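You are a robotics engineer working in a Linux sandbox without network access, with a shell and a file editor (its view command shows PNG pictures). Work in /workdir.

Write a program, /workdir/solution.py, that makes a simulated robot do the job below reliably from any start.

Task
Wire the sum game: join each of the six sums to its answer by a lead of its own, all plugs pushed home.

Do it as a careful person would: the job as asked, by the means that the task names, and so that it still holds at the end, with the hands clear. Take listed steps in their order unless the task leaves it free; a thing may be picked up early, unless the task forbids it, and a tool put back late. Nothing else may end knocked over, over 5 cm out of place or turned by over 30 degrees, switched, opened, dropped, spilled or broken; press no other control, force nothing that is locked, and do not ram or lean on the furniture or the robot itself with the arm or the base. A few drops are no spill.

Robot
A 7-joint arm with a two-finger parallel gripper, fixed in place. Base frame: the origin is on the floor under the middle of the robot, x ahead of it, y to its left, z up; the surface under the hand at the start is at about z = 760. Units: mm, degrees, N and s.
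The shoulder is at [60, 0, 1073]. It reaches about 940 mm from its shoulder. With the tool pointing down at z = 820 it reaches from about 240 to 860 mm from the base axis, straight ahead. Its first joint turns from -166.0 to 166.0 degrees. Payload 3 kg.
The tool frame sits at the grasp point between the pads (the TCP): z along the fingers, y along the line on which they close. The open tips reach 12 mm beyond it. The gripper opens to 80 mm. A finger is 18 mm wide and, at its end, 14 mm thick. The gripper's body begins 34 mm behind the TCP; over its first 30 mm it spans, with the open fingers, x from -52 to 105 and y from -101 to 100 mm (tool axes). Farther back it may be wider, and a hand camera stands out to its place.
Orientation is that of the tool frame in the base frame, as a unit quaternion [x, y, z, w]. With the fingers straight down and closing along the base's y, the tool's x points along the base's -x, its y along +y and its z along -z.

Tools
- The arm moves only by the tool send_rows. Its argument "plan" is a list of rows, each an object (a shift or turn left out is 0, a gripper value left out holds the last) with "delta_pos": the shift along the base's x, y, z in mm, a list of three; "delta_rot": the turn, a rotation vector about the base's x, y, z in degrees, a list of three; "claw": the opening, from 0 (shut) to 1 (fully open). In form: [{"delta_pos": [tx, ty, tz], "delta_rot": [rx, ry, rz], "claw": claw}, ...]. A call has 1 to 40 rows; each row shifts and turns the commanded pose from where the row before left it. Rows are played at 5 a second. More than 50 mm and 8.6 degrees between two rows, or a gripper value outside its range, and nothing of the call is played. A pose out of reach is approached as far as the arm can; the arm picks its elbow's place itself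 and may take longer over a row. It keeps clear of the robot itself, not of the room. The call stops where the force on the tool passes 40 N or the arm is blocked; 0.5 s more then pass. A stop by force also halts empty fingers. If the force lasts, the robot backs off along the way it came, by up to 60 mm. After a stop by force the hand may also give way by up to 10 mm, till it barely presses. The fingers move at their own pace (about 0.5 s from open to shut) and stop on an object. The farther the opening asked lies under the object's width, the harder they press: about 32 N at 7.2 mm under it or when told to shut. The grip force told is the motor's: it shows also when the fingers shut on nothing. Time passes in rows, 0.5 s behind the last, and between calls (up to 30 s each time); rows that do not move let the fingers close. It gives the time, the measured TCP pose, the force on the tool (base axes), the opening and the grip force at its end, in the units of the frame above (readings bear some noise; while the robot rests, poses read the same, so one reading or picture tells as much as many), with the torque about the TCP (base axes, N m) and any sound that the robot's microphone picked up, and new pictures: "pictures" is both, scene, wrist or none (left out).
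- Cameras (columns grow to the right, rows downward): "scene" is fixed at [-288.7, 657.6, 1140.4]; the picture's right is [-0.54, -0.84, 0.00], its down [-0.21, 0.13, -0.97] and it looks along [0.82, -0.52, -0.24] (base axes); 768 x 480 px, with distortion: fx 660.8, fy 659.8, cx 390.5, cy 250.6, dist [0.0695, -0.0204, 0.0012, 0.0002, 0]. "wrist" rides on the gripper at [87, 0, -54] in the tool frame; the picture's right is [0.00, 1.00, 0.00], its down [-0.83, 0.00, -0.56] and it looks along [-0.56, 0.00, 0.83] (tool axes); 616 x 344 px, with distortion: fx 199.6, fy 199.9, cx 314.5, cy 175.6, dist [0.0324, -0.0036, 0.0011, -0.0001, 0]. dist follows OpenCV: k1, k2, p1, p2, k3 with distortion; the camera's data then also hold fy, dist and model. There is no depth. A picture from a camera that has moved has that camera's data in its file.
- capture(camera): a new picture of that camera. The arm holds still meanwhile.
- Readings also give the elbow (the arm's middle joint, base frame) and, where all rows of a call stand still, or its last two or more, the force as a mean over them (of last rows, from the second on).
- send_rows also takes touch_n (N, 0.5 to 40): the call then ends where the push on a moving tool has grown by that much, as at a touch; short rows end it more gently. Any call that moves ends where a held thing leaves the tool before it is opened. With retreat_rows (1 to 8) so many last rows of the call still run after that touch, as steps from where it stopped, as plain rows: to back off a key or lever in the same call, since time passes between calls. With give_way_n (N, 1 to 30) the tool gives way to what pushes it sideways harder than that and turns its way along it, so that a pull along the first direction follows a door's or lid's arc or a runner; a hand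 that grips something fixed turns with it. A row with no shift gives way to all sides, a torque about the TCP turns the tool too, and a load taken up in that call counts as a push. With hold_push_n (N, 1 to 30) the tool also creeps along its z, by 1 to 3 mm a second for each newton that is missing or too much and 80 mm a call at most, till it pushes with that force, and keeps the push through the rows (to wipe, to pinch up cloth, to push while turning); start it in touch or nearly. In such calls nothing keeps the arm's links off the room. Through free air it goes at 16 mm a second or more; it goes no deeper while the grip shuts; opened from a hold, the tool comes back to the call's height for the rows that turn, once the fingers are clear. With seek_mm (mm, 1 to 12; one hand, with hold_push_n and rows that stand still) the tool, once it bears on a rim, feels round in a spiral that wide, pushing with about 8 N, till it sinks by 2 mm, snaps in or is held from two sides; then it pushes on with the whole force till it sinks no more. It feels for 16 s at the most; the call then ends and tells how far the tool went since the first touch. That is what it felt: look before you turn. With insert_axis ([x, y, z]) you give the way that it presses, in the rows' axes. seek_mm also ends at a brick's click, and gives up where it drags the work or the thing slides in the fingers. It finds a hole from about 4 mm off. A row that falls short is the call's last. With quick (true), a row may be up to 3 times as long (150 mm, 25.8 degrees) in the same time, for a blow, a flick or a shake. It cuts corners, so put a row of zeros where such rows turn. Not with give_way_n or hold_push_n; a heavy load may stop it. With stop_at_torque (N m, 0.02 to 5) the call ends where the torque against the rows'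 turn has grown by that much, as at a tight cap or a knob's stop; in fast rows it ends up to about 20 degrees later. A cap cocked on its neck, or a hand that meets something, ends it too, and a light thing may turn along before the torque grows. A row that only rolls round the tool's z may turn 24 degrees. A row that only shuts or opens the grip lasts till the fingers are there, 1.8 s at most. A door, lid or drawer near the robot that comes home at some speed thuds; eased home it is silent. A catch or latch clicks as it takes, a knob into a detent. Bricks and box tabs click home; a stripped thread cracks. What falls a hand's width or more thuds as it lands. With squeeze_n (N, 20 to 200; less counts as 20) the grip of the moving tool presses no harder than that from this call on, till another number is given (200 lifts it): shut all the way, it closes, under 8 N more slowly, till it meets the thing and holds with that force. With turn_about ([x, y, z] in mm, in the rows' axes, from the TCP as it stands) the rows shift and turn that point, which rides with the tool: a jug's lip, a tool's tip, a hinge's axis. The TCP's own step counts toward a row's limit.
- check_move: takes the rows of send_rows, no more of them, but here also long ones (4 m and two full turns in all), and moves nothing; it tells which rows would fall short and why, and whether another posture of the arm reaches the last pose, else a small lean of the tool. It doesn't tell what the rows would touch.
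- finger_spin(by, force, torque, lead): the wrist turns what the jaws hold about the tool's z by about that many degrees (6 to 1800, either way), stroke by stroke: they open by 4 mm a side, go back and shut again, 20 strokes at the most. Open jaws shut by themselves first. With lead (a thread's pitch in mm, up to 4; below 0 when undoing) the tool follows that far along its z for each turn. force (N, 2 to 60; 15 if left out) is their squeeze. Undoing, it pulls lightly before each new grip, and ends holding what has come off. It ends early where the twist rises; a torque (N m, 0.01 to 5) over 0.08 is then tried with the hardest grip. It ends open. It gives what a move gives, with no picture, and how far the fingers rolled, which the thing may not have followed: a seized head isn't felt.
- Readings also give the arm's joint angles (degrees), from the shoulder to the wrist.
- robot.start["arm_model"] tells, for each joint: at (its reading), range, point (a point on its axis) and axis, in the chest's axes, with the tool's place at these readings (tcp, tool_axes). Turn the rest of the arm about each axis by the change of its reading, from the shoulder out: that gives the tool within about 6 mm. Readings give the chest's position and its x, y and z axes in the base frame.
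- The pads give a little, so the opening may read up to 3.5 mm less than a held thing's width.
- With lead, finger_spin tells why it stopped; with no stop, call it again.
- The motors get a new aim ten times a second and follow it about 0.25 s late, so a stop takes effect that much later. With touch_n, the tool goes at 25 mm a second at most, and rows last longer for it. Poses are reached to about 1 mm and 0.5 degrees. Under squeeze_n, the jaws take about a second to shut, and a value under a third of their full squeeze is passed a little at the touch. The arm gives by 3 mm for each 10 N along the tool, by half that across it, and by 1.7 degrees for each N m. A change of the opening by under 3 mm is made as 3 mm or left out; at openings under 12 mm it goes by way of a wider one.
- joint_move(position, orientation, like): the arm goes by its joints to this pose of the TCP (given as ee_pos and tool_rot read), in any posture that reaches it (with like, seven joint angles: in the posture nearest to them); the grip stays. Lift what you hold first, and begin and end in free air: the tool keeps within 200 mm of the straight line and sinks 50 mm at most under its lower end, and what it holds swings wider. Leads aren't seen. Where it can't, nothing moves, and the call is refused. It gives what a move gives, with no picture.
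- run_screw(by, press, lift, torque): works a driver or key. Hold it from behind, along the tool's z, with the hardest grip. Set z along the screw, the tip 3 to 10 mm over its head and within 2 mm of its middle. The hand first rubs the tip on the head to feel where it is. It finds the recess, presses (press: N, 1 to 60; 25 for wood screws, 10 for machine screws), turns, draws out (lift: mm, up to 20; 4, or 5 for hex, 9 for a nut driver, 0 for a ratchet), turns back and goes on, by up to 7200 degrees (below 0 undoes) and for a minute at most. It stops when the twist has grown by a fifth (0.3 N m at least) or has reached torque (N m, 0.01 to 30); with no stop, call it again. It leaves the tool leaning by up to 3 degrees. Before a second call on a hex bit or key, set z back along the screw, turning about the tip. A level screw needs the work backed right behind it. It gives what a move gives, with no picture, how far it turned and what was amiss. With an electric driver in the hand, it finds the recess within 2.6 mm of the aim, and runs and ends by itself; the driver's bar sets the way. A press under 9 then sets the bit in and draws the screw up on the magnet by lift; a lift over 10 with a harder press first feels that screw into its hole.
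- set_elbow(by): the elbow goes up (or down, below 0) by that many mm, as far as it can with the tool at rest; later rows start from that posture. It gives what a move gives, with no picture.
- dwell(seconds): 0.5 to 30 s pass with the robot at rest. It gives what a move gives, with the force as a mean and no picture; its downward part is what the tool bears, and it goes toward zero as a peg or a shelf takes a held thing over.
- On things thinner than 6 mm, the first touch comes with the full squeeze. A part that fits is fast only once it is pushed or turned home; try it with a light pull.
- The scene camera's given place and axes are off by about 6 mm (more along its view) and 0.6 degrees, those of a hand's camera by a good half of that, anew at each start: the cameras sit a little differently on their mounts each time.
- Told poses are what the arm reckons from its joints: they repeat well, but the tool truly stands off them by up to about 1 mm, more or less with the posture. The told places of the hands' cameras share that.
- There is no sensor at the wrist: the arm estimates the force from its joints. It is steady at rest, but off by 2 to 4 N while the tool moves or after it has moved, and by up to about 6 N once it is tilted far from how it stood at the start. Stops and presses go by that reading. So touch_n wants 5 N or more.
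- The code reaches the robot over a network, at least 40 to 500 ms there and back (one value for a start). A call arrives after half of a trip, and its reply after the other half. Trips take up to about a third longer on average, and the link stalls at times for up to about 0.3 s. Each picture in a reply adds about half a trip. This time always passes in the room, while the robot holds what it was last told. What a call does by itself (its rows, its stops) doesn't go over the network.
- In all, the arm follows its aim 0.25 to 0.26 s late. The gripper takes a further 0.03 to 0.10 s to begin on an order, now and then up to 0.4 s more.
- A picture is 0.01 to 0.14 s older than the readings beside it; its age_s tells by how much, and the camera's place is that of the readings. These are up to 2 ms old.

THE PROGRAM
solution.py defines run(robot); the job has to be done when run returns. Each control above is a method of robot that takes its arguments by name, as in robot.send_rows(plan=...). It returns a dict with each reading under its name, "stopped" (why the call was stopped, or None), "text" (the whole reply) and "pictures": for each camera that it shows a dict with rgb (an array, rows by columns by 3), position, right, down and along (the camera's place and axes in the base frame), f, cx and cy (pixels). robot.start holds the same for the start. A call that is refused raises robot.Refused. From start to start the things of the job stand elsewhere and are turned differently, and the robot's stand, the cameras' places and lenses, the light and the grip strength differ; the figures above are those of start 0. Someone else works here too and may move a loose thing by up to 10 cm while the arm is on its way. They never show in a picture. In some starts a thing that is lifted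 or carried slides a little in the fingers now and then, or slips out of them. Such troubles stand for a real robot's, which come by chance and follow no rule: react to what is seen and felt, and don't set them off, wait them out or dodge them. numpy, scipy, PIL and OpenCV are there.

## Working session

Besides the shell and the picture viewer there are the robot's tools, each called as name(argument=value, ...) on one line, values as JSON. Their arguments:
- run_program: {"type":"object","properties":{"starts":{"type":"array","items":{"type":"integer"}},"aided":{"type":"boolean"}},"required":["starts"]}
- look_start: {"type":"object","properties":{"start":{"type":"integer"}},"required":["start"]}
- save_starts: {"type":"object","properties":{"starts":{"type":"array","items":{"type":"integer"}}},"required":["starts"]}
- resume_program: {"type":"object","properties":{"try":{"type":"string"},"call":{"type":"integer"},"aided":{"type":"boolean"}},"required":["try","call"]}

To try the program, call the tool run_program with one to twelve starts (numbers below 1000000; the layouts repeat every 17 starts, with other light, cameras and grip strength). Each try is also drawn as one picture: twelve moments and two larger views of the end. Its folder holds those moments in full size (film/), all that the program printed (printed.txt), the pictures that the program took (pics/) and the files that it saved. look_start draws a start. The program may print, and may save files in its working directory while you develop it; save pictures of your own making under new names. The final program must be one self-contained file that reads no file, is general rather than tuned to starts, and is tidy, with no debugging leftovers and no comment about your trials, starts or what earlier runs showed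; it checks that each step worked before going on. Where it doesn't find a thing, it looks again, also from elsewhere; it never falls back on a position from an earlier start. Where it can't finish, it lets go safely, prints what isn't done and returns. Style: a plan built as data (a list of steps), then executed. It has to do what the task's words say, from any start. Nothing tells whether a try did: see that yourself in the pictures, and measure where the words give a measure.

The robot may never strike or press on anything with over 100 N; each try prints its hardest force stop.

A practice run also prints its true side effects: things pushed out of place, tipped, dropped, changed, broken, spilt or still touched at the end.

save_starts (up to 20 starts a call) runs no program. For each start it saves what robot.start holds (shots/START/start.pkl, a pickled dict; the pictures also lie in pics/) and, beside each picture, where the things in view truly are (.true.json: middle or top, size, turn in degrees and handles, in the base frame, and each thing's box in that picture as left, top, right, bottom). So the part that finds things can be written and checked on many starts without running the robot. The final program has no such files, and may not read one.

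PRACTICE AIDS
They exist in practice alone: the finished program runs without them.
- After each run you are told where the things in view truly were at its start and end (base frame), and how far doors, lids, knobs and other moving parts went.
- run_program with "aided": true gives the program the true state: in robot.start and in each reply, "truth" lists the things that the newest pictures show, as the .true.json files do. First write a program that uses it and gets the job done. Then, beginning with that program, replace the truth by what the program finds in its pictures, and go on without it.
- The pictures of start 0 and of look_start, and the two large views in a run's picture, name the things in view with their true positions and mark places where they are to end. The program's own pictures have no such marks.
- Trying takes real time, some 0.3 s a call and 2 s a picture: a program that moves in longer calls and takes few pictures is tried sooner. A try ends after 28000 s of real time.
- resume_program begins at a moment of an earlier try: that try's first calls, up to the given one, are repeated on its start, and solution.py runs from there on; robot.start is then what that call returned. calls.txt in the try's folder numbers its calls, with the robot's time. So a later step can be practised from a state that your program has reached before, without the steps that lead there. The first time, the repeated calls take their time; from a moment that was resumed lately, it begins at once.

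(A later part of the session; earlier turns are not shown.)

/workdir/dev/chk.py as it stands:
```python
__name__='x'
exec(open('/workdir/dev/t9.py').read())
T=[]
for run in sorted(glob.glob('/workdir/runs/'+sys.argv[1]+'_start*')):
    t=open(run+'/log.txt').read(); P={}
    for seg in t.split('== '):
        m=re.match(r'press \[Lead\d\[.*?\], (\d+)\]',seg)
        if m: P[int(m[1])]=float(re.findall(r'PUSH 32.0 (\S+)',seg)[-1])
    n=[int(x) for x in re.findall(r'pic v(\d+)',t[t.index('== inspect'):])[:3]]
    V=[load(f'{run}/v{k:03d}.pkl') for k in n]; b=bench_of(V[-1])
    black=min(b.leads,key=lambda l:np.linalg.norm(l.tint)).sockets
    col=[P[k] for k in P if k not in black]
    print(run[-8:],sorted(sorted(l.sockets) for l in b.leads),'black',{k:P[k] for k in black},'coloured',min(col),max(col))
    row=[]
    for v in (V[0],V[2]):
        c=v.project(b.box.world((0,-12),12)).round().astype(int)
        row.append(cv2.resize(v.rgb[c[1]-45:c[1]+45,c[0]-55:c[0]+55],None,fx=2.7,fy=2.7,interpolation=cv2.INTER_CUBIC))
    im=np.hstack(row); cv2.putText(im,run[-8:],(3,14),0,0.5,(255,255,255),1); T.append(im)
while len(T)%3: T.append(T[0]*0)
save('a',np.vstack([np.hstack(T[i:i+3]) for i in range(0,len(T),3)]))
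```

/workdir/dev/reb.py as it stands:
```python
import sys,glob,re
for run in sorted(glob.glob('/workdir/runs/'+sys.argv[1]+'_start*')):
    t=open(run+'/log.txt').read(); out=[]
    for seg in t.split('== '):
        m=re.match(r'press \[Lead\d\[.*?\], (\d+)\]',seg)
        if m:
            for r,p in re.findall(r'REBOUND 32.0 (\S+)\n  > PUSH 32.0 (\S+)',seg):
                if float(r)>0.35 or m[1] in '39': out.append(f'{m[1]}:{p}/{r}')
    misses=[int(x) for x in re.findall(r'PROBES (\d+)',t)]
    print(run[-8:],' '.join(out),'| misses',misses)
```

run_program(starts=[102,105,106,107,34,37,39,43,112,113,114,115])

```text
start 102: the program ran to its end; ended at 1345 s after 773 calls; force stops 0; side effects: none; picture: runs/030_start102/film.png
truly, at the start (base frame, mm): red lead middle [453.0, 530.0, 772.0]; red plug middle [435.0, 430.0, 775.0], turned 105.0 degrees; red plug middle [473.0, 430.0, 775.0], turned 171.0 degrees; blue lead middle [529.0, 530.0, 772.0]; blue plug middle [511.0, 431.0, 775.0], turned 158.0 degrees; blue plug middle [549.0, 431.0, 775.0], turned 82.0 degrees; green lead middle [605.0, 531.0, 772.0]; green plug middle [587.0, 431.0, 775.0], turned 16.0 degrees; green plug middle [625.0, 431.0, 775.0], turned 168.0 degrees; orange lead middle [457.0, -100.0, 772.0]; orange plug middle [438.0, -1.0, 775.0], turned 147.0 degrees; orange plug middle [475.0, -1.0, 775.0], turned 13.0 degrees; purple lead middle [533.0, -100.0, 772.0]; purple plug middle [514.0, 0.0, 775.0], turned 147.0 degrees; purple plug middle [551.0, 0.0, 775.0], turned 13.0 degrees; black lead middle [609.0, -99.0, 772.0]
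truly, at the end (base frame, mm): red lead middle [595.0, 308.0, 838.0]; red plug middle [540.0, 341.0, 816.0], turned -92.0 degrees; red plug middle [585.0, 240.0, 816.0], turned 36.0 degrees; blue lead middle [538.0, 283.0, 832.0]; blue plug middle [584.0, 338.0, 816.0], turned -98.0 degrees; blue plug middle [541.0, 174.0, 816.0], turned 53.0 degrees; green lead middle [568.0, 205.0, 849.0]; green plug middle [540.0, 300.0, 816.0], turned -86.0 degrees; green plug middle [586.0, 93.0, 816.0], turned -41.0 degrees; orange lead middle [582.0, 185.0, 837.0]; orange plug middle [542.0, 90.0, 816.0], turned -81.0 degrees; orange plug middle [584.0, 289.0, 816.0], turned 153.0 degrees; purple lead middle [583.0, 93.0, 838.0]; purple plug middle [541.0, 132.0, 816.0], turned -68.0 degrees; purple plug middle [585.0, 142.0, 816.0], turned 97.0 degrees; black lead middle [583.0, 162.0, 860.0]
All sums are joined to their answers.

start 105: the program ran to its end; ended at 1228 s after 808 calls; force stops 0; side effects: none; picture: runs/030_start105/film.png
truly, at the start (base frame, mm): red lead middle [30.0, 617.0, 772.0]; red plug middle [87.0, 534.0, 775.0], turned 121.0 degrees; red plug middle [114.0, 560.0, 775.0], turned -143.0 degrees; blue lead middle [84.0, 671.0, 772.0]; blue plug middle [141.0, 587.0, 775.0], turned -160.0 degrees; blue plug middle [168.0, 614.0, 775.0], turned 152.0 degrees; green lead middle [138.0, 725.0, 772.0]; green plug middle [195.0, 641.0, 775.0], turned 57.0 degrees; green plug middle [222.0, 668.0, 775.0], turned -145.0 degrees; orange lead middle [476.0, 172.0, 772.0]; orange plug middle [392.0, 229.0, 775.0], turned -160.0 degrees; orange plug middle [419.0, 256.0, 775.0], turned 56.0 degrees; purple lead middle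 [529.0, 226.0, 772.0]; purple plug middle [446.0, 282.0, 775.0], turned -159.0 degrees; purple plug middle [473.0, 309.0, 775.0], turned 56.0 degrees; black lead middle [583.0, 280.0, 772.0]
truly, at the end (base frame, mm): red lead middle [288.0, 559.0, 839.0]; red plug middle [225.0, 544.0, 816.0], turned -46.0 degrees; red plug middle [327.0, 504.0, 816.0], turned 88.0 degrees; blue lead middle [264.0, 503.0, 833.0]; blue plug middle [258.0, 573.0, 816.0], turned -68.0 degrees; blue plug middle [343.0, 426.0, 816.0], turned 98.0 degrees; green lead middle [339.0, 466.0, 847.0]; green plug middle [254.0, 514.0, 816.0], turned -41.0 degrees; green plug middle [431.0, 400.0, 816.0], turned 22.0 degrees; orange lead middle [365.0, 462.0, 837.0]; orange plug middle [403.0, 366.0, 816.0], turned -42.0 degrees; orange plug middle [293.0, 538.0, 816.0], turned -166.0 degrees; purple lead middle [430.0, 398.0, 838.0]; purple plug middle [373.0, 396.0, 816.0], turned -22.0 degrees; purple plug middle [397.0, 434.0, 816.0], turned 141.0 degrees; black lead middle [381.0, 435.0, 858.0]
All sums are joined to their answers.

start 106: the program ran to its end; ended at 1288 s after 812 calls; force stops 0; side effects: none; picture: runs/030_start106/film.png
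truly, at the start (base frame, mm): red lead middle [508.0, 465.0, 772.0]; red plug middle [489.0, 366.0, 775.0], turned 76.0 degrees; red plug middle [527.0, 366.0, 775.0], turned 172.0 degrees; blue lead middle [583.0, 465.0, 772.0]; blue plug middle [565.0, 366.0, 775.0], turned 155.0 degrees; blue plug middle [603.0, 366.0, 775.0], turned 107.0 degrees; green lead middle [660.0, 465.0, 772.0]; green plug middle [641.0, 366.0, 775.0], turned 12.0 degrees; green plug middle [679.0, 366.0, 775.0], turned 170.0 degrees; orange lead middle [508.0, -165.0, 772.0]; orange plug middle [489.0, -65.0, 775.0], turned 155.0 degrees; orange plug middle [527.0, -65.0, 775.0], turned 11.0 degrees; purple lead middle [584.0, -165.0, 772.0]; purple plug middle [565.0, -65.0, 775.0], turned 156.0 degrees; purple plug middle [603.0, -65.0, 775.0], turned 11.0 degrees; black lead middle [660.0, -164.0, 772.0]
truly, at the end (base frame, mm): red lead middle [651.0, 242.0, 839.0]; red plug middle [593.0, 276.0, 816.0], turned -100.0 degrees; red plug middle [637.0, 175.0, 816.0], turned 40.0 degrees; blue lead middle [589.0, 218.0, 833.0]; blue plug middle [637.0, 273.0, 816.0], turned -98.0 degrees; blue plug middle [593.0, 109.0, 816.0], turned 52.0 degrees; green lead middle [613.0, 137.0, 845.0]; green plug middle [593.0, 234.0, 816.0], turned -102.0 degrees; green plug middle [637.0, 28.0, 816.0], turned -4.0 degrees; orange lead middle [636.0, 118.0, 838.0]; orange plug middle [593.0, 24.0, 816.0], turned -86.0 degrees; orange plug middle [637.0, 224.0, 816.0], turned 152.0 degrees; purple lead middle [657.0, 43.0, 846.0]; purple plug middle [593.0, 66.0, 816.0], turned -54.0 degrees; purple plug middle [637.0, 77.0, 816.0], turned 97.0 degrees; black lead middle [619.0, 102.0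, 853.0]
All sums are joined to their answers.

start 107: the program ran to its end; ended at 1351 s after 847 calls; force stops 0; side effects: none; picture: runs/030_start107/film.png
truly, at the start (base frame, mm): red lead middle [508.0, 565.0, 772.0]; red plug middle [489.0, 466.0, 775.0], turned 76.0 degrees; red plug middle [527.0, 466.0, 775.0], turned 172.0 degrees; blue lead middle [583.0, 565.0, 772.0]; blue plug middle [565.0, 466.0, 775.0], turned 155.0 degrees; blue plug middle [603.0, 466.0, 775.0], turned 107.0 degrees; green lead middle [660.0, 565.0, 772.0]; green plug middle [641.0, 466.0, 775.0], turned 12.0 degrees; green plug middle [679.0, 466.0, 775.0], turned 170.0 degrees; orange lead middle [508.0, -65.0, 772.0]; orange plug middle [489.0, 35.0, 775.0], turned 155.0 degrees; orange plug middle [527.0, 35.0, 775.0], turned 11.0 degrees; purple lead middle [584.0, -65.0, 772.0]; purple plug middle [565.0, 35.0, 775.0], turned 156.0 degrees; purple plug middle [603.0, 35.0, 775.0], turned 11.0 degrees; black lead middle [660.0, -64.0, 772.0]
truly, at the end (base frame, mm): red lead middle [624.0, 329.0, 840.0]; red plug middle [565.0, 356.0, 816.0], turned -84.0 degrees; red plug middle [620.0, 261.0, 816.0], turned 59.0 degrees; blue lead middle [569.0, 299.0, 833.0]; blue plug middle [609.0, 358.0, 816.0], turned -108.0 degrees; blue plug middle [585.0, 190.0, 816.0], turned 65.0 degrees; green lead middle [587.0, 213.0, 851.0]; green plug middle [569.0, 314.0, 816.0], turned -62.0 degrees; green plug middle [638.0, 115.0, 816.0], turned 19.0 degrees; orange lead middle [625.0, 205.0, 840.0]; orange plug middle [595.0, 106.0, 816.0], turned -77.0 degrees; orange plug middle [614.0, 309.0, 816.0], turned 156.0 degrees; purple lead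 middle [652.0, 127.0, 850.0]; purple plug middle [590.0, 148.0, 816.0], turned -49.0 degrees; purple plug middle [632.0, 163.0, 816.0], turned 113.0 degrees; black lead middle [624.0, 181.0, 860.0]
All sums are joined to their answers.

start 34: the program ran to its end; ended at 1259 s after 790 calls; force stops 0; side effects: none; picture: runs/030_start34/film.png
truly, at the start (base frame, mm): red lead middle [454.0, 529.0, 772.0]; red plug middle [435.0, 430.0, 775.0], turned 105.0 degrees; red plug middle [473.0, 430.0, 775.0], turned 171.0 degrees; blue lead middle [529.0, 530.0, 772.0]; blue plug middle [511.0, 430.0, 775.0], turned 158.0 degrees; blue plug middle [549.0, 431.0, 775.0], turned 82.0 degrees; green lead middle [606.0, 530.0, 772.0]; green plug middle [587.0, 431.0, 775.0], turned 16.0 degrees; green plug middle [625.0, 431.0, 775.0], turned 168.0 degrees; orange lead middle [457.0, -100.0, 772.0]; orange plug middle [438.0, -1.0, 775.0], turned 146.0 degrees; orange plug middle [475.0, -1.0, 775.0], turned 13.0 degrees; purple lead middle [533.0, -100.0, 772.0]; purple plug middle [514.0, -1.0, 775.0], turned 147.0 degrees; purple plug middle [551.0, 0.0, 775.0], turned 13.0 degrees; black lead middle [609.0, -99.0, 772.0]
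truly, at the end (base frame, mm): red lead middle [597.0, 307.0, 839.0]; red plug middle [541.0, 341.0, 816.0], turned -102.0 degrees; red plug middle [585.0, 240.0, 816.0], turned 45.0 degrees; blue lead middle [539.0, 284.0, 832.0]; blue plug middle [584.0, 338.0, 816.0], turned -104.0 degrees; blue plug middle [541.0, 174.0, 816.0], turned 55.0 degrees; green lead middle [550.0, 198.0, 856.0]; green plug middle [541.0, 299.0, 816.0], turned -86.0 degrees; green plug middle [586.0, 93.0, 816.0], turned -24.0 degrees; orange lead middle [582.0, 185.0, 838.0]; orange plug middle [542.0, 89.0, 816.0], turned -76.0 degrees; orange plug middle [585.0, 289.0, 816.0], turned 152.0 degrees; purple lead middle [598.0, 97.0, 853.0]; purple plug middle [542.0, 132.0, 816.0], turned -58.0 degrees; purple plug middle [585.0, 142.0, 816.0], turned 96.0 degrees; black lead middle [576.0, 165.0, 860.0]
All sums are joined to their answers.

start 37: the program ran to its end; ended at 1290 s after 779 calls; force stops 0; side effects: none; picture: runs/030_start37/film.png
truly, at the start (base frame, mm): red lead middle [30.0, 617.0, 772.0]; red plug middle [87.0, 534.0, 775.0], turned 121.0 degrees; red plug middle [114.0, 560.0, 775.0], turned -143.0 degrees; blue lead middle [84.0, 671.0, 772.0]; blue plug middle [141.0, 587.0, 775.0], turned -160.0 degrees; blue plug middle [168.0, 614.0, 775.0], turned 152.0 degrees; green lead middle [138.0, 725.0, 772.0]; green plug middle [195.0, 641.0, 775.0], turned 57.0 degrees; green plug middle [222.0, 668.0, 775.0], turned -145.0 degrees; orange lead middle [476.0, 172.0, 772.0]; orange plug middle [392.0, 229.0, 775.0], turned -160.0 degrees; orange plug middle [419.0, 256.0, 775.0], turned 56.0 degrees; purple lead middle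 [530.0, 226.0, 772.0]; purple plug middle [446.0, 282.0, 775.0], turned -159.0 degrees; purple plug middle [473.0, 309.0, 775.0], turned 56.0 degrees; black lead middle [583.0, 280.0, 772.0]
truly, at the end (base frame, mm): red lead middle [290.0, 560.0, 839.0]; red plug middle [224.0, 544.0, 816.0], turned -59.0 degrees; red plug middle [327.0, 504.0, 816.0], turned 81.0 degrees; blue lead middle [263.0, 503.0, 834.0]; blue plug middle [258.0, 573.0, 816.0], turned -69.0 degrees; blue plug middle [343.0, 426.0, 816.0], turned 99.0 degrees; green lead middle [337.0, 465.0, 865.0]; green plug middle [254.0, 515.0, 816.0], turned -51.0 degrees; green plug middle [431.0, 400.0, 816.0], turned 37.0 degrees; orange lead middle [367.0, 463.0, 840.0]; orange plug middle [402.0, 366.0, 816.0], turned -37.0 degrees; orange plug middle [293.0, 538.0, 816.0], turned -164.0 degrees; purple lead middle [435.0, 425.0, 848.0]; purple plug middle [373.0, 396.0, 816.0], turned -13.0 degrees; purple plug middle [396.0, 434.0, 816.0], turned 149.0 degrees; black lead middle [369.0, 431.0, 858.0]
All sums are joined to their answers.

start 39: the program ran to its end; ended at 1276 s after 802 calls; force stops 0; side effects: none; picture: runs/030_start39/film.png
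truly, at the start (base frame, mm): red lead middle [508.0, 565.0, 772.0]; red plug middle [489.0, 466.0, 775.0], turned 76.0 degrees; red plug middle [527.0, 466.0, 775.0], turned 172.0 degrees; blue lead middle [583.0, 565.0, 772.0]; blue plug middle [565.0, 466.0, 775.0], turned 155.0 degrees; blue plug middle [603.0, 466.0, 775.0], turned 107.0 degrees; green lead middle [660.0, 565.0, 772.0]; green plug middle [641.0, 466.0, 775.0], turned 12.0 degrees; green plug middle [679.0, 466.0, 775.0], turned 170.0 degrees; orange lead middle [508.0, -65.0, 772.0]; orange plug middle [489.0, 35.0, 775.0], turned 155.0 degrees; orange plug middle [527.0, 35.0, 775.0], turned 11.0 degrees; purple lead middle [584.0, -65.0, 772.0]; purple plug middle [565.0, 35.0, 775.0], turned 156.0 degrees; purple plug middle [603.0, 35.0, 775.0], turned 11.0 degrees; black lead middle [660.0, -64.0, 772.0]
truly, at the end (base frame, mm): red lead middle [650.0, 341.0, 839.0]; red plug middle [594.0, 376.0, 816.0], turned -105.0 degrees; red plug middle [637.0, 275.0, 816.0], turned 46.0 degrees; blue lead middle [590.0, 319.0, 833.0]; blue plug middle [637.0, 373.0, 816.0], turned -116.0 degrees; blue plug middle [593.0, 209.0, 816.0], turned 53.0 degrees; green lead middle [611.0, 238.0, 847.0]; green plug middle [594.0, 334.0, 816.0], turned -66.0 degrees; green plug middle [637.0, 128.0, 816.0], turned -3.0 degrees; orange lead middle [636.0, 218.0, 838.0]; orange plug middle [593.0, 124.0, 816.0], turned -82.0 degrees; orange plug middle [638.0, 324.0, 816.0], turned 152.0 degrees; purple lead middle [650.0, 133.0, 854.0]; purple plug middle [593.0, 166.0, 816.0], turned -58.0 degrees; purple plug middle [637.0, 177.0, 816.0], turned 96.0 degrees; black lead middle [626.0, 204.0,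 853.0]
All sums are joined to their answers.

start 43: the program ran to its end; ended at 1433 s after 782 calls; force stops 0; side effects: none; picture: runs/030_start43/film.png
truly, at the start (base frame, mm): red lead middle [508.0, 465.0, 772.0]; red plug middle [489.0, 366.0, 775.0], turned 76.0 degrees; red plug middle [527.0, 366.0, 775.0], turned 172.0 degrees; blue lead middle [584.0, 465.0, 772.0]; blue plug middle [565.0, 366.0, 775.0], turned 155.0 degrees; blue plug middle [603.0, 366.0, 775.0], turned 107.0 degrees; green lead middle [660.0, 465.0, 772.0]; green plug middle [641.0, 366.0, 775.0], turned 12.0 degrees; green plug middle [679.0, 366.0, 775.0], turned 170.0 degrees; orange lead middle [508.0, -165.0, 772.0]; orange plug middle [489.0, -66.0, 775.0], turned 155.0 degrees; orange plug middle [527.0, -66.0, 775.0], turned 11.0 degrees; purple lead middle [584.0, -165.0, 772.0]; purple plug middle [565.0, -66.0, 775.0], turned 156.0 degrees; purple plug middle [603.0, -66.0, 775.0], turned 11.0 degrees; black lead middle [660.0, -165.0, 772.0]
truly, at the end (base frame, mm): red lead middle [651.0, 241.0, 839.0]; red plug middle [594.0, 276.0, 816.0], turned -107.0 degrees; red plug middle [638.0, 175.0, 816.0], turned 39.0 degrees; blue lead middle [590.0, 218.0, 834.0]; blue plug middle [638.0, 273.0, 816.0], turned -109.0 degrees; blue plug middle [594.0, 108.0, 816.0], turned 69.0 degrees; green lead middle [620.0, 141.0, 850.0]; green plug middle [594.0, 234.0, 816.0], turned -89.0 degrees; green plug middle [638.0, 28.0, 816.0], turned -41.0 degrees; orange lead middle [635.0, 119.0, 838.0]; orange plug middle [594.0, 24.0, 816.0], turned -85.0 degrees; orange plug middle [638.0, 224.0, 816.0], turned 152.0 degrees; purple lead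 middle [635.0, 27.0, 839.0]; purple plug middle [594.0, 66.0, 816.0], turned -69.0 degrees; purple plug middle [638.0, 77.0, 816.0], turned 93.0 degrees; black lead middle [629.0, 89.0, 858.0]
All sums are joined to their answers.

start 112: the program ran to its end; ended at 1353 s after 856 calls; force stops 0; side effects: none; picture: runs/030_start112/film.png
truly, at the start (base frame, mm): red lead middle [508.0, 565.0, 772.0]; red plug middle [489.0, 466.0, 775.0], turned 76.0 degrees; red plug middle [527.0, 466.0, 775.0], turned 172.0 degrees; blue lead middle [583.0, 565.0, 772.0]; blue plug middle [565.0, 466.0, 775.0], turned 155.0 degrees; blue plug middle [603.0, 466.0, 775.0], turned 107.0 degrees; green lead middle [660.0, 565.0, 772.0]; green plug middle [641.0, 466.0, 775.0], turned 12.0 degrees; green plug middle [679.0, 466.0, 775.0], turned 170.0 degrees; orange lead middle [508.0, -65.0, 772.0]; orange plug middle [489.0, 35.0, 775.0], turned 155.0 degrees; orange plug middle [527.0, 35.0, 775.0], turned 11.0 degrees; purple lead middle [584.0, -65.0, 772.0]; purple plug middle [565.0, 35.0, 775.0], turned 156.0 degrees; purple plug middle [603.0, 35.0, 775.0], turned 11.0 degrees; black lead middle [660.0, -64.0, 772.0]
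truly, at the end (base frame, mm): red lead middle [651.0, 341.0, 839.0]; red plug middle [594.0, 376.0, 816.0], turned -107.0 degrees; red plug middle [638.0, 275.0, 816.0], turned 37.0 degrees; blue lead middle [592.0, 318.0, 832.0]; blue plug middle [638.0, 373.0, 816.0], turned -112.0 degrees; blue plug middle [594.0, 209.0, 816.0], turned 55.0 degrees; green lead middle [619.0, 241.0, 850.0]; green plug middle [594.0, 335.0, 816.0], turned -69.0 degrees; green plug middle [638.0, 128.0, 816.0], turned -4.0 degrees; orange lead middle [634.0, 219.0, 837.0]; orange plug middle [594.0, 125.0, 816.0], turned -84.0 degrees; orange plug middle [638.0, 324.0, 816.0], turned 150.0 degrees; purple lead middle [635.0, 127.0, 837.0]; purple plug middle [594.0, 167.0, 816.0], turned -71.0 degrees; purple plug middle [638.0, 177.0, 816.0], turned 97.0 degrees; black lead middle [636.0, 197.0, 860.0]
All sums are joined to their answers.

start 113: the program ran to its end; ended at 1515 s after 813 calls; force stops 0; side effects: none; picture: runs/030_start113/film.png
truly, at the start (base frame, mm): red lead middle [101.0, 617.0, 772.0]; red plug middle [158.0, 534.0, 775.0], turned 121.0 degrees; red plug middle [185.0, 560.0, 775.0], turned -143.0 degrees; blue lead middle [155.0, 671.0, 772.0]; blue plug middle [212.0, 587.0, 775.0], turned -160.0 degrees; blue plug middle [239.0, 614.0, 775.0], turned 152.0 degrees; green lead middle [209.0, 725.0, 772.0]; green plug middle [266.0, 641.0, 775.0], turned 57.0 degrees; green plug middle [292.0, 668.0, 775.0], turned -145.0 degrees; orange lead middle [546.0, 172.0, 772.0]; orange plug middle [463.0, 229.0, 775.0], turned -160.0 degrees; orange plug middle [490.0, 256.0, 775.0], turned 56.0 degrees; purple lead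 middle [600.0, 226.0, 772.0]; purple plug middle [517.0, 282.0, 775.0], turned -159.0 degrees; purple plug middle [543.0, 309.0, 775.0], turned 56.0 degrees; black lead middle [654.0, 280.0, 772.0]
truly, at the end (base frame, mm): red lead middle [358.0, 559.0, 839.0]; red plug middle [295.0, 544.0, 816.0], turned -47.0 degrees; red plug middle [398.0, 504.0, 816.0], turned 98.0 degrees; blue lead middle [334.0, 501.0, 833.0]; blue plug middle [329.0, 573.0, 816.0], turned -62.0 degrees; blue plug middle [414.0, 426.0, 816.0], turned 100.0 degrees; green lead middle [410.0, 467.0, 849.0]; green plug middle [325.0, 515.0, 816.0], turned -58.0 degrees; green plug middle [502.0, 400.0, 816.0], turned 5.0 degrees; orange lead middle [435.0, 462.0, 836.0]; orange plug middle [473.0, 366.0, 816.0], turned -38.0 degrees; orange plug middle [364.0, 538.0, 816.0], turned -170.0 degrees; purple lead middle [501.0, 398.0, 838.0]; purple plug middle [444.0, 396.0, 816.0], turned -25.0 degrees; purple plug middle [467.0, 434.0, 816.0], turned 139.0 degrees; black lead middle [453.0, 436.0, 857.0]
All sums are joined to their answers.

start 114: the program ran to its end; ended at 1360 s after 803 calls; force stops 1, the hardest at 46 N; side effects: none; picture: runs/030_start114/film.png
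truly, at the start (base frame, mm): red lead middle [-5.0, 652.0, 772.0]; red plug middle [52.0, 569.0, 775.0], turned 121.0 degrees; red plug middle [79.0, 596.0, 775.0], turned -143.0 degrees; blue lead middle [49.0, 706.0, 772.0]; blue plug middle [106.0, 623.0, 775.0], turned -160.0 degrees; blue plug middle [133.0, 649.0, 775.0], turned 152.0 degrees; green lead middle [102.0, 760.0, 772.0]; green plug middle [159.0, 676.0, 775.0], turned 57.0 degrees; green plug middle [186.0, 703.0, 775.0], turned -145.0 degrees; orange lead middle [440.0, 207.0, 772.0]; orange plug middle [357.0, 264.0, 775.0], turned -160.0 degrees; orange plug middle [384.0, 291.0, 775.0], turned 56.0 degrees; purple lead middle [494.0, 261.0, 772.0]; purple plug middle [411.0, 318.0, 775.0], turned -159.0 degrees; purple plug middle [437.0, 345.0, 775.0], turned 56.0 degrees; black lead middle [548.0, 315.0, 772.0]
truly, at the end (base frame, mm): red lead middle [254.0, 595.0, 838.0]; red plug middle [189.0, 580.0, 816.0], turned -46.0 degrees; red plug middle [292.0, 539.0, 816.0], turned 84.0 degrees; blue lead middle [229.0, 538.0, 832.0]; blue plug middle [223.0, 608.0, 816.0], turned -68.0 degrees; blue plug middle [308.0, 461.0, 816.0], turned 100.0 degrees; green lead middle [312.0, 504.0, 854.0]; green plug middle [219.0, 550.0, 816.0], turned -54.0 degrees; green plug middle [396.0, 435.0, 816.0], turned 40.0 degrees; orange lead middle [329.0, 497.0, 838.0]; orange plug middle [367.0, 402.0, 816.0], turned -37.0 degrees; orange plug middle [257.0, 574.0, 816.0], turned -162.0 degrees; purple lead middle [397.0, 463.0, 842.0]; purple plug middle [338.0, 431.0, 816.0], turned -8.0 degrees; purple plug middle [361.0, 470.0, 816.0], turned 149.0 degrees; black lead middle [343.0, 476.0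, 859.0]
All sums are joined to their answers.

start 115: the program ran to its end; ended at 1340 s after 804 calls; force stops 0; side effects: none; picture: runs/030_start115/film.png
truly, at the start (base frame, mm): red lead middle [101.0, 688.0, 772.0]; red plug middle [158.0, 604.0, 775.0], turned 121.0 degrees; red plug middle [185.0, 631.0, 775.0], turned -143.0 degrees; blue lead middle [155.0, 741.0, 772.0]; blue plug middle [212.0, 658.0, 775.0], turned -160.0 degrees; blue plug middle [239.0, 685.0, 775.0], turned 152.0 degrees; green lead middle [209.0, 795.0, 772.0]; green plug middle [266.0, 712.0, 775.0], turned 57.0 degrees; green plug middle [292.0, 739.0, 775.0], turned -145.0 degrees; orange lead middle [546.0, 243.0, 772.0]; orange plug middle [463.0, 299.0, 775.0], turned -160.0 degrees; orange plug middle [490.0, 326.0, 775.0], turned 56.0 degrees; purple lead middle [600.0, 296.0, 772.0]; purple plug middle [517.0, 353.0, 775.0], turned -159.0 degrees; purple plug middle [543.0, 380.0, 775.0], turned 56.0 degrees; black lead middle [654.0, 350.0, 772.0]
truly, at the end (base frame, mm): red lead middle [360.0, 631.0, 839.0]; red plug middle [296.0, 615.0, 816.0], turned -46.0 degrees; red plug middle [399.0, 575.0, 816.0], turned 86.0 degrees; blue lead middle [335.0, 570.0, 836.0]; blue plug middle [329.0, 644.0, 816.0], turned -69.0 degrees; blue plug middle [415.0, 497.0, 816.0], turned 117.0 degrees; green lead middle [413.0, 540.0, 869.0]; green plug middle [326.0, 585.0, 816.0], turned -57.0 degrees; green plug middle [504.0, 471.0, 816.0], turned 57.0 degrees; orange lead middle [438.0, 534.0, 838.0]; orange plug middle [475.0, 438.0, 816.0], turned -27.0 degrees; orange plug middle [364.0, 609.0, 816.0], turned -164.0 degrees; purple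 lead middle [508.0, 492.0, 850.0]; purple plug middle [445.0, 467.0, 816.0], turned -10.0 degrees; purple plug middle [469.0, 506.0, 816.0], turned 141.0 degrees; black lead middle [442.0, 509.0, 859.0]
All sums are joined to their answers.
```

```bash
cd /workdir && python3 dev/reb.py 030 && python3 dev/chk.py 030 && python3 dev/sum.py $(cd runs; ls -d 030_*) | cut -c1-330
```

```text
start102 3:1.8/0.1 9:1.2/0.0 | misses [0, 0, 0, 0, 0, 0, 0, 0, 0, 0, 0, 0]
start105 3:1.9/0.0 9:1.1/0.0 | misses [0, 0, 0, 0, 0, 0, 0, 1, 0, 4, 0, 0]
start106 3:0.3/0.0 9:0.8/0.0 | misses [0, 0, 0, 0, 0, 0, 0, 2, 3, 0, 0, 0]
start107 3:0.6/0.0 9:0.5/0.0 | misses [0, 2, 0, 0, 0, 0, 0, 5, 5, 0, 0, 0, 0]
start112 3:0.7/0.1 9:0.6/0.0 | misses [0, 0, 3, 0, 0, 5, 5, 0, 0, 0, 0, 0, 0]
start113 3:-0.0/0.0 9:0.2/0.0 | misses [0, 2, 1, 0, 0, 2, 0, 0, 0, 0, 0, 0]
start114 3:1.3/0.1 9:2.1/0.1 | misses [0, 0, 0, 0, 0, 4, 0, 0, 0, 0, 0, 0]
start115 3:0.6/0.0 9:0.6/0.0 | misses [0, 0, 0, 0, 0, 0, 0, 0, 0, 0, 0, 0]
_start34 3:0.9/0.0 9:1.2/0.0 | misses [0, 0, 0, 0, 0, 0, 0, 0, 0, 0, 0, 0]
_start37 3:1.2/0.0 9:1.6/0.0 | misses [0, 0, 0, 0, 0, 0, 0, 0, 0, 0, 0, 0]
_start39 3:1.4/0.0 9:0.2/0.0 | misses [0, 0, 0, 0, 0, 0, 0, 0, 0, 0, 0, 0]
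_start43 3:0.7/-0.1 9:1.4/0.0 | misses [0, 0, 0, 0, 0, 0, 0, 0, 0, 1, 0, 0]
start102 [[0, 10], [1, 12], [2, 6], [3, 9], [4, 11], [5, 7]] black {3: 1.8, 9: 1.2} coloured 0.5 1.9
start105 [[0, 10], [1, 12], [2, 6], [3, 9], [4, 11], [5, 7]] black {3: 1.9, 9: 1.1} coloured -0.0 2.4
start106 [[0, 10], [1, 12], [2, 6], [3, 9], [4, 11], [5, 7]] black {3: 0.3, 9: 0.8} coloured 0.1 1.2
start107 [[0, 10], [1, 12], [2, 6], [3, 9], [4, 11], [5, 7]] black {3: 0.6, 9: 0.5} coloured 0.6 2.4
start112 [[0, 10], [1, 12], [2, 6], [3, 9], [4, 11], [5, 7]] black {3: 0.7, 9: 0.6} coloured 0.8 1.8
start113 [[0, 10], [1, 12], [2, 6], [3, 9], [4, 11], [5, 7]] black {3: -0.0, 9: 0.2} coloured -0.2 0.2
start114 [[0, 10], [1, 12], [2, 6], [3, 9], [4, 11], [5, 7]] black {3: 1.3, 9: 2.1} coloured -0.4 1.4
start115 [[0, 10], [1, 12], [2, 6], [3, 9], [4, 11], [5, 7]] black {3: 0.6, 9: 0.6} coloured 0.4 0.7
_start34 [[0, 10], [1, 12], [2, 6], [3, 9], [4, 11], [5, 7]] black {3: 0.9, 9: 1.2} coloured 0.1 1.9
_start37 [[0, 10], [1, 12], [2, 6], [3, 9], [4, 11], [5, 7]] black {3: 1.2, 9: 1.6} coloured -0.4 1.6
_start39 [[0, 10], [1, 12], [2, 6], [3, 9], [4, 11], [5, 7]] black {3: 1.4, 9: 0.2} coloured 0.9 1.7
_start43 [[0, 10], [1, 12], [2, 6], [3, 9], [4, 11], [5, 7]] black {3: 0.7, 9: 1.4} coloured 0.3 2.3
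--- 030_start102
 INSPECT#762 F12 !!!! All sums are joined
   
--- 030_start105
 pick#587(-99,-313,-128 g45/0) ins4#608 a0.0 m4 s-6.0 P1.9
 INSPECT#797 F12 !!!! All sums are joined
   
--- 030_start106
 INSPECT#801 F12 !!!! All sums are joined
   
--- 030_start107
 pick#403(25,206,-90 g15/12) DOWN pick#418(-128,274,170 g40/0) ins7#442 a0.0 m0 s-4.8 P1.3
 pick#484(-117,298,111 g45/0) ins5#505 a0.0 m5x a0.0 m5 s2.5 P1.7
 INSPECT#834 MOVED35.22 F12 !!!! All sums are joined
   
--- 030_start112
 pick#365(-85,313,139 g45/0) ins10#386 a0.0 m5x a0.0 m5 s1.2 P1.2
 pick#460(26,206,-90 g15/12) DOWN pick#475(-129,274,169 g40/0) ins7#499 a0.0 m0 s-0.4 P1.8
 INSPECT#845 F12 !!!! All sums are joined
   
--- 030_start113
 INSPECT#802 F12 !!!! All sums are joined
   
--- 030_start114
 pick#347(-88,311,140 g45/0) ins10#368 a0.0 m4 s-1.6 P1.4
 INSPECT#793 F12 !!!! All sums are joined
   
--- 030_start115
 INSPECT#793 F12 !!!! All sums are joined
   
--- 030_start34
 INSPECT#779 F12 !!!! All sums are joined
   
--- 030_start37
 INSPECT#769 F12 !!!! All sums are joined
   
--- 030_start39
 pick#406(25,206,-91 g15/12) DOWN pick#421(-128,273,170 g40/0) ins7#445 a0.0 m0 s-1.1 P1.1
 INSPECT#791 F12 !!!! All sums are joined
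   
--- 030_start43
 INSPECT#771 F12 !!!! All sums are joined
   
```

View /workdir/v/a.png

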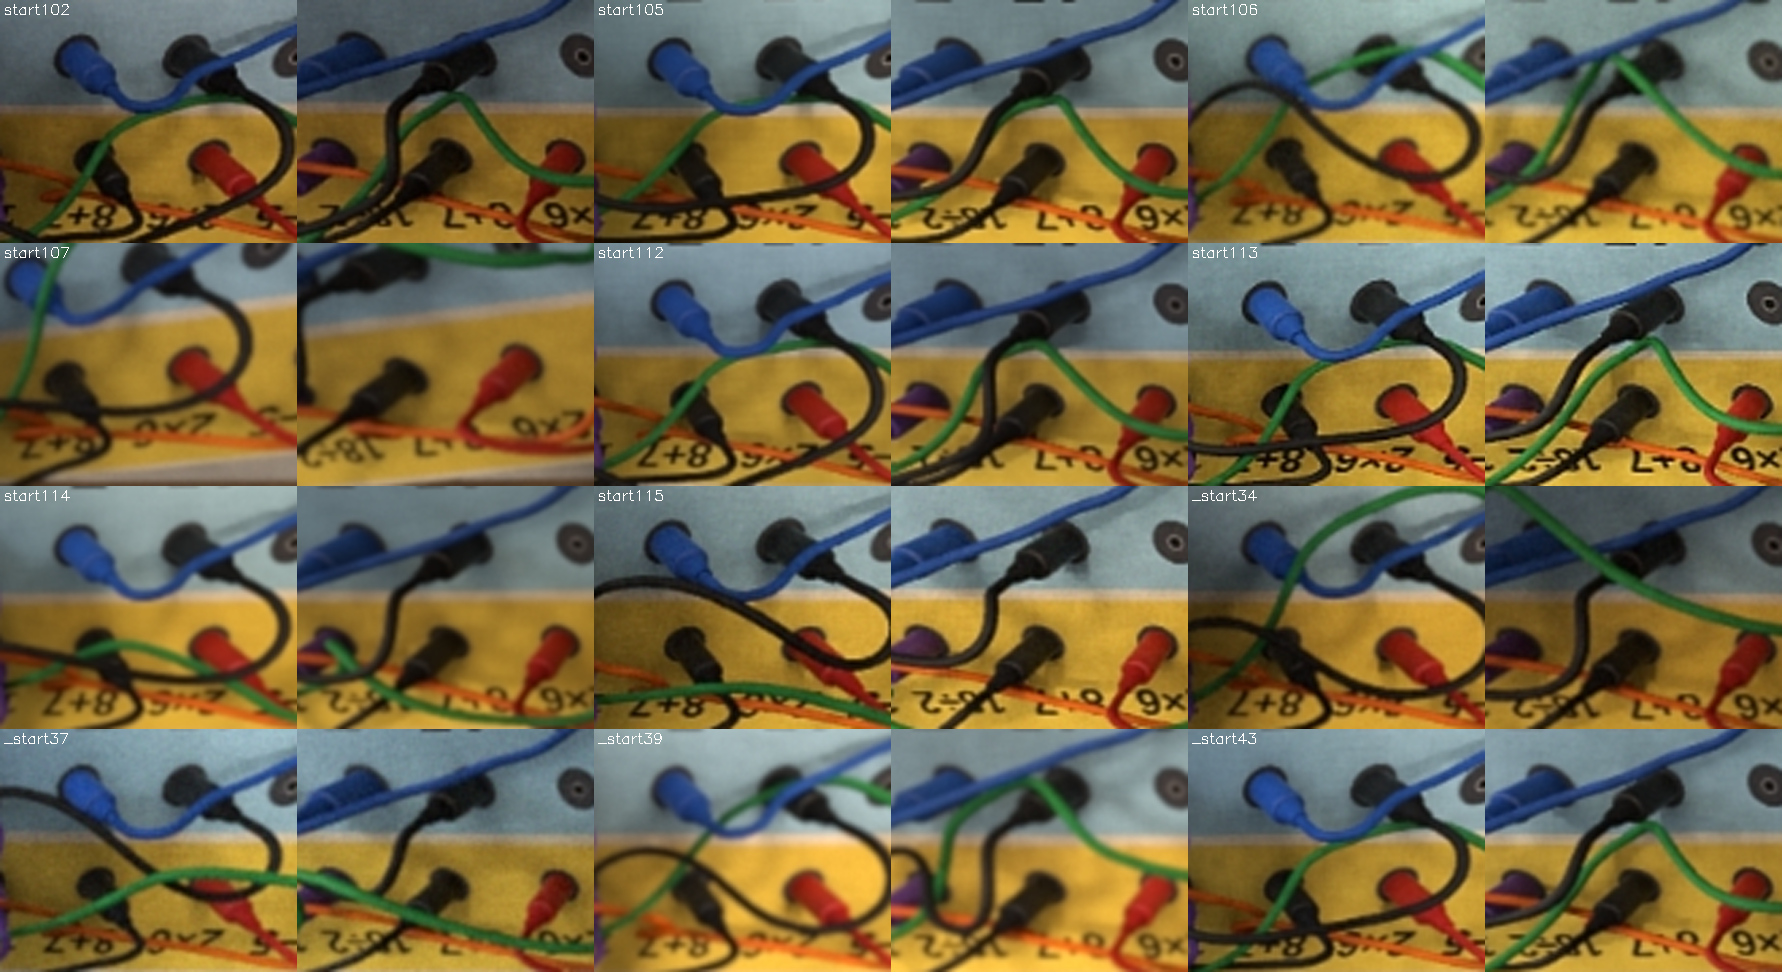

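```bash
cd /workdir && awk '/== insert .*, 9\]/{p=1} p' runs/030_start107/log.txt | cut -c1-170 | head -90
```

```text
== insert [Lead1[0. 0.], 9] #798
   #799 t1288 n7 dz33.2 p[593.1, 251.4, 914.5] F[0.0, 0.3, -0.7] w10.5 q[16, 19, 10, 119, -5, 43, 94]   
   #801 pic v086
  > fit_held Held([-2.6  0.6 28.6] a-0.0 s0.90)
  > follow_box 0.90
   #802 t1290 n4 dz-57.8 p[591.7, 255.1, 857.5] F[1.0, -0.2, 0.5] w10.5 q[15, 25, 11, 119, -8, 36, 96]   
   #803 t1292 n2 dz-0.4 p[580.6, 249.0, 856.3] F[-0.1, 0.4, 0.5] w10.5 q[14, 24, 11, 122, -8, 35, 96]   
   #804 t1292 n2 dz-3.0 p[580.6, 249.1, 854.0] F[-0.2, -0.2, 0.9] w10.5 q[15, 24, 11, 122, -8, 35, 96]   
   #805 t1293 n1 dz-1.0 p[580.8, 249.2, 853.1] F[-0.2, 0.2, 1.0] w10.5 q[15, 24, 11, 122, -8, 35, 96]   
   #806 t1294 n1 dz-1.0 p[580.7, 249.3, 851.9] F[-0.1, 0.2, 1.3] w10.5 q[15, 24, 11, 122, -8, 34, 96]   
   #807 t1295 n1 dz-1.0 p[580.2, 249.0, 850.9] F[0.1, -0.1, 1.3] w10.5 q[15, 24, 11, 122, -8, 34, 96]   
   #808 t1296 n1 dz-1.0 p[580.3, 249.1, 850.8] F[-0.2, -0.1, 3.3] w10.5 q[15, 24, 11, 122, -8, 34, 96]   
   #809 t1297 n1 dz-1.0 p[580.3, 249.1, 850.8] F[-0.9, -0.5, 5.7] w10.5 q[15, 24, 11, 122, -8, 34, 96]   
   #811 pic v087
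   #812 t1299 n1 dz4.3 p[580.2, 249.0, 852.6] F[0.0, 0.3, 0.7] w10.5 q[15, 24, 11, 122, -8, 35, 96]   
  > gauged Held([-3.8 -0.4 32.1] a0.0 s0.00) [[-2.6, -0.4, 31.0], [-0.4, 1.7, 28.6]]
   #813 t1308 n40 dz-0.5 p[598.9, 239.4, 852.1] F[-0.7, 1.1, -0.5] w10.5 q[14, 26, 10, 119, -7, 36, 94]   
   #814 t1313 n24 dz5.6 p[591.9, 254.4, 858.1] F[0.6, 0.0, -0.9] w10.5 q[16, 25, 10, 119, -7, 36, 95]   
   #815 t1314 n1 dz-5.2 p[592.2, 254.6, 853.1] F[1.3, -0.2, -1.7] w10.5 q[16, 26, 9, 119, -7, 36, 95]   
   #816 t1315 n3 dz-4.5 p[591.8, 254.6, 848.2] F[0.6, -0.8, 0.0] w10.5 q[16, 26, 9, 119, -7, 35, 95]   
  > PROBES 0 [] hit [-0. -0.]
   #817 t1316 n1 dz-1.2 p[591.8, 254.6, 847.8] F[0.6, -0.4, 1.2] w10.5 q[16, 26, 9, 119, -7, 35, 95]   
   #818 t1317 n2 dz-3.5 p[591.8, 254.3, 846.1] F[2.9, 0.0, 4.1] w10.5 q[16, 26, 9, 119, -7, 34, 96]   
   #819 t1318 n2 dz-3.5 p[591.6, 254.3, 842.8] F[2.6, -0.4, 5.1] w10.5 q[16, 27, 9, 119, -8, 34, 96]   
   #820 t1319 n2 dz-3.4 p[591.8, 254.3, 841.2] F[-0.6, -0.4, 10.7] w10.5 q[16, 27, 9, 119, -8, 34, 95]   
   #821 t1320 n1 dz-1.0 p[591.7, 254.4, 840.9] F[0.0, -1.6, 11.7] w10.5 q[17, 27, 9, 119, -8, 34, 96]   
   #822 t1321 n3 dz5.1 p[591.9, 254.4, 840.9] F[0.4, -0.3, 3.1] w10.5 q[16, 27, 9, 119, -7, 34, 95]   
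  > REBOUND 12.0 0.0
  > PUSH 12.0 -0.8
  > seat True
   #823 t1322 n2 dz0.0 p[591.6, 254.4, 840.3] F[0.7, -0.5, 0.5] w14.6 q[16, 27, 9, 119, -7, 34, 95]   
== press [Lead1[0. 0.], 9] #823
   #824 t1323 n2 dz6.7 p[591.7, 254.5, 846.9] F[0.3, -0.4, 0.1] w14.6 q[16, 26, 9, 119, -7, 35, 95]   
   #825 t1324 n2 dz0.0 p[591.7, 254.6, 846.7] F[0.3, -0.5, 0.0] w6.8 q[16, 26, 9, 119, -7, 35, 95] sq20  
  > CLASP True 1 5.0 6.8
   #826 t1325 n2 dz-3.5 p[591.5, 254.4, 846.7] F[0.2, 0.4, 5.3] w6.8 q[16, 26, 9, 119, -7, 35, 95]   
   #827 t1326 n2 dz-3.5 p[591.5, 254.7, 846.5] F[-1.0, -0.9, 13.0] w6.8 q[15, 26, 11, 119, -9, 35, 96]   
   #828 t1328 n2 dz-3.5 p[591.4, 254.7, 842.3] F[1.6, 0.0, 11.7] w6.8 q[15, 27, 11, 119, -9, 34, 96]   
   #829 t1328 n2 dz-3.5 p[591.4, 254.7, 842.3] F[-0.6, -1.0, 18.3] w6.8 q[15, 27, 10, 119, -9, 34, 96]   
   #830 t1330 n2 dz-3.5 p[591.5, 254.6, 842.2] F[-2.1, -0.8, 25.8] w6.8 q[15, 27, 10, 119, -9, 34, 96]   
   #831 t1330 n2 dz-2.6 p[591.5, 254.6, 842.2] F[-2.7, -2.4, 31.5] w6.8 q[15, 27, 10, 119, -9, 33, 97]   
   #832 t1332 n6 dz14.7 p[591.8, 254.6, 842.2] F[0.1, -0.3, 3.3] w6.8 q[15, 27, 10, 119, -9, 34, 96]   
  > REBOUND 32.0 0.0
  > PUSH 32.0 0.5
   #833 t1334 n2 dz0.0 p[591.4, 253.6, 841.6] F[0.7, 0.0, 1.4] w14.8 q[15, 27, 10, 119, -9, 34, 96]   
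  > bear_down False
   #834 t1335 n5 dz55.0 p[591.6, 253.9, 896.1] F[0.2, 0.4, -0.8] w14.8 q[14, 21, 11, 119, -6, 40, 95]   
== inspect [] #834
   #835 t1338 n13 dz66.3 p[608.8, 126.4, 962.6] F[0.3, -0.5, -0.1] w80.1 q[-2, 10, 15, 122, -4, 47, 16]   
   #837 pic v088
   #838 t1342 n6 dz0.2 p[609.7, 251.6, 962.3] F[1.4, 0.4, -0.2] w80.1 q[7, 17, 19, 113, -7, 50, 29]   
   #840 pic v089
   #841 t1345 n6 dz0.3 p[610.0, 376.2, 962.7] F[0.4, 0.3, -0.1] w80.1 q[17, 28, 20, 98, -11, 56, 41]   
   #843 pic v090
   #844 t1348 n6 dz-6.1 p[646.3, 250.1, 956.9] F[0.6, 1.0, 0.0] w80.1 q[5, 32, 20, 91, -4, 73, 26]   
   #846 pic v091
  > follow_box 35.22
  > BARE [0.0, 0.0, 0.0, 0.0, 0.0, 0.0, 0.0, 0.0, 0.64, 0.0, 0.0, 0.0, 0.0]
  > FILLED [0, 1, 2, 3, 4, 5, 6, 7, 9, 10, 11, 12]
!! All sums are joined to their answers.
```

```bash
cd /workdir && grep -n -i "force" runs/030_start114/log.txt | cut -c1-200; n=$(grep -n -i "force" runs/030_start114/log.txt | head -1 | cut -d: -f1); sed -n "$((n-22)),$((n+10))p" runs/030_start114/log.txt | cut -c1-170
```

```text
40:   #46 t81 n6 dz-8.9 p[367.9, 253.6, 784.2] F[-0.2, 1.5, 0.3] w24.0 q[46, 24, -20, 140, 64, 59, 17] to7 stopped in row 6: the force on the tool changed by as much a 
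117:   #107 t186 n6 dz-8.8 p[436.7, 252.6, 784.5] F[-0.2, -1.0, 0.2] w25.0 q[57, 32, -15, 122, -19, 60, -25] to7 stopped in row 6: the force on the tool changed by as much a 
330:   #275 t468 n2 dz-3.4 p[293.2, 537.1, 842.2] F[-0.1, -0.4, 1.8] w6.8 q[50, 27, 16, 120, -13, 34, -60]  stopped in row 2: the force on the tool passed its limit at  
352:   #292 t499 n6 dz-9.0 p[95.1, 634.0, 784.2] F[-0.4, -1.5, 0.4] w24.8 q[88, 62, 12, 66, -36, 93, -26] to7 stopped in row 6: the force on the tool changed by as much a 
432:   #356 t608 n7 dz-9.2 p[37.3, 667.1, 784.2] F[0.2, -0.2, 0.6] w24.7 q[68, 54, 18, 87, 34, 59, 53] to7 stopped in row 7: the force on the tool changed by as much a 
527:   #434 t728 n6 dz-8.8 p[147.6, 685.9, 784.3] F[-0.3, -0.3, 0.0] w25.7 q[86, 66, 12, 59, -47, 88, -40] to7 stopped in row 6: the force on the tool changed by as much a 
608:   #499 t838 n7 dz-9.3 p[12.7, 618.4, 784.2] F[0.1, 1.6, -0.7] w23.0 q[62, 44, 27, 111, 52, 34, 52] to7 stopped in row 7: the force on the tool changed by as much a 
760:   #618 t1045 n6 dz-8.9 p[443.9, 242.2, 784.5] F[-0.6, 0.4, -1.6] w25.0 q[36, 31, 8, 124, -44, 65, -19] to7 stopped in row 6: the force on the tool changed by as much a 
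837:   #678 t1150 n7 dz-9.2 p[476.6, 360.1, 784.3] F[-0.8, 1.3, 0.0] w24.7 q[14, 37, 18, 118, 49, 47, 41] to7 stopped in row 7: the force on the tool changed by as much a 
915:   #740 t1257 n6 dz-8.5 p[427.1, 286.0, 784.4] F[0.9, -0.4, -0.3] w23.0 q[26, 31, 22, 127, -58, 61, -20] to7 stopped in row 6: the force on the tool changed by as much a 
   #22 pic v006
   #23 t35 n6 dz114.2 p[302.2, 511.4, 988.1] F[-0.3, 0.9, 0.0] w80.1 q[62, 13, 2, 112, 3, 64, 18]   
   #25 pic v007
   #26 t40 n7 dz-106.9 p[414.4, 460.7, 881.9] F[0.3, -0.1, 0.1] w80.1 q[52, 32, -5, 99, 18, 73, 23]   
   #28 pic v008
   #29 t44 n9 dz5.6 p[394.2, 414.7, 887.1] F[0.1, 1.0, 0.0] w80.1 q[64, 14, -13, 131, 5, 35, 78]   
   #31 pic v009
   #32 t53 n13 dz77.0 p[508.8, 325.9, 964.4] F[-0.6, 1.1, -2.1] w80.1 q[48, 23, -14, 101, 7, 81, 1]   
   #34 pic v010
   #35 t59 n18 dz4.1 p[105.1, 706.6, 968.5] F[-0.4, 0.4, -1.0] w80.1 q[81, 50, 6, 55, 4, 92, 25]   
   #37 pic v011
  > survey [[3+4=7, 0, 10], [9-5=4, 1, 12], [2*6=12, 2, 6], [8+7=15, 3, 9], [18/2=9, 4, 11], [14-8=6, 5, 7]]
== pick [Lead0[ 0.7 -0.7]] #37
   #38 t66 n17 dz-18.3 p[427.2, 327.1, 950.8] F[0.8, 1.4, -0.3] w80.1 q[51, 13, -12, 118, 7, 74, 6]   
   #40 pic v012
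  > loose_plugs [Plug([ -88.  -205.9] z-29.5 h90 s0.83), Plug([-125.9 -206. ] z-29.5 h90 s0.83)]
  > find [Plug([-125.9 -206. ] z-29.5 h90 s0.83), Grip(tilt=45, turn=0)]
   #41 t74 n21 dz-105.8 p[369.4, 252.8, 845.3] F[-1.5, 0.2, 0.6] w24.0 q[48, 14, -23, 143, 57, 61, 24]   
   #43 pic v013
  > loose_plugs [Plug([-126.  -205.5] z-29.5 h90 s0.87)]
   #44 t78 n5 dz-52.3 p[368.2, 253.5, 792.8] F[0.3, 1.0, 0.8] w24.0 q[47, 23, -20, 140, 63, 59, 18]   
   #45 t79 n1 dz-2.0 p[368.0, 253.8, 790.6] F[0.3, 1.0, 0.9] w24.0 q[47, 23, -20, 140, 64, 59, 18]   
   #46 t81 n6 dz-8.9 p[367.9, 253.6, 784.2] F[-0.2, 1.5, 0.3] w24.0 q[46, 24, -20, 140, 64, 59, 17] to7 stopped in row 6: the force on the tool changed by as much a 
   #47 t83 n2 dz0.0 p[368.3, 252.5, 784.3] F[-0.2, 1.7, -0.1] w10.5 q[46, 24, -20, 140, 64, 59, 17] sq20  
   #48 t85 n5 dz50.0 p[367.9, 253.1, 834.1] F[-1.1, 0.6, 0.3] w10.5 q[47, 15, -22, 143, 58, 60, 24]   
  > pick True
== stand_up [Lead0[ 0.7 -0.7], 12] #48
   #49 t87 n8 dz81.2 p[380.5, 361.8, 916.0] F[-0.4, 1.0, 0.4] w10.5 q[57, 5, -13, 138, 32, 42, 64]   
   #51 pic v014
  > fit_held Held([12.1 -0.8 23.9] a45.0 s0.91)
  > follow_box 0.43
   #52 t91 n6 dz-57.4 p[395.6, 346.2, 857.6] F[-0.9, -0.4, 0.1] w10.5 q[59, 12, -13, 141, 5, 28, 88]   
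   #53 t93 n6 dz-44.7 p[393.0, 350.4, 813.7] F[0.3, 1.5, 0.6] w10.5 q[61, 19, -13, 140, 11, 22, 84]   
```

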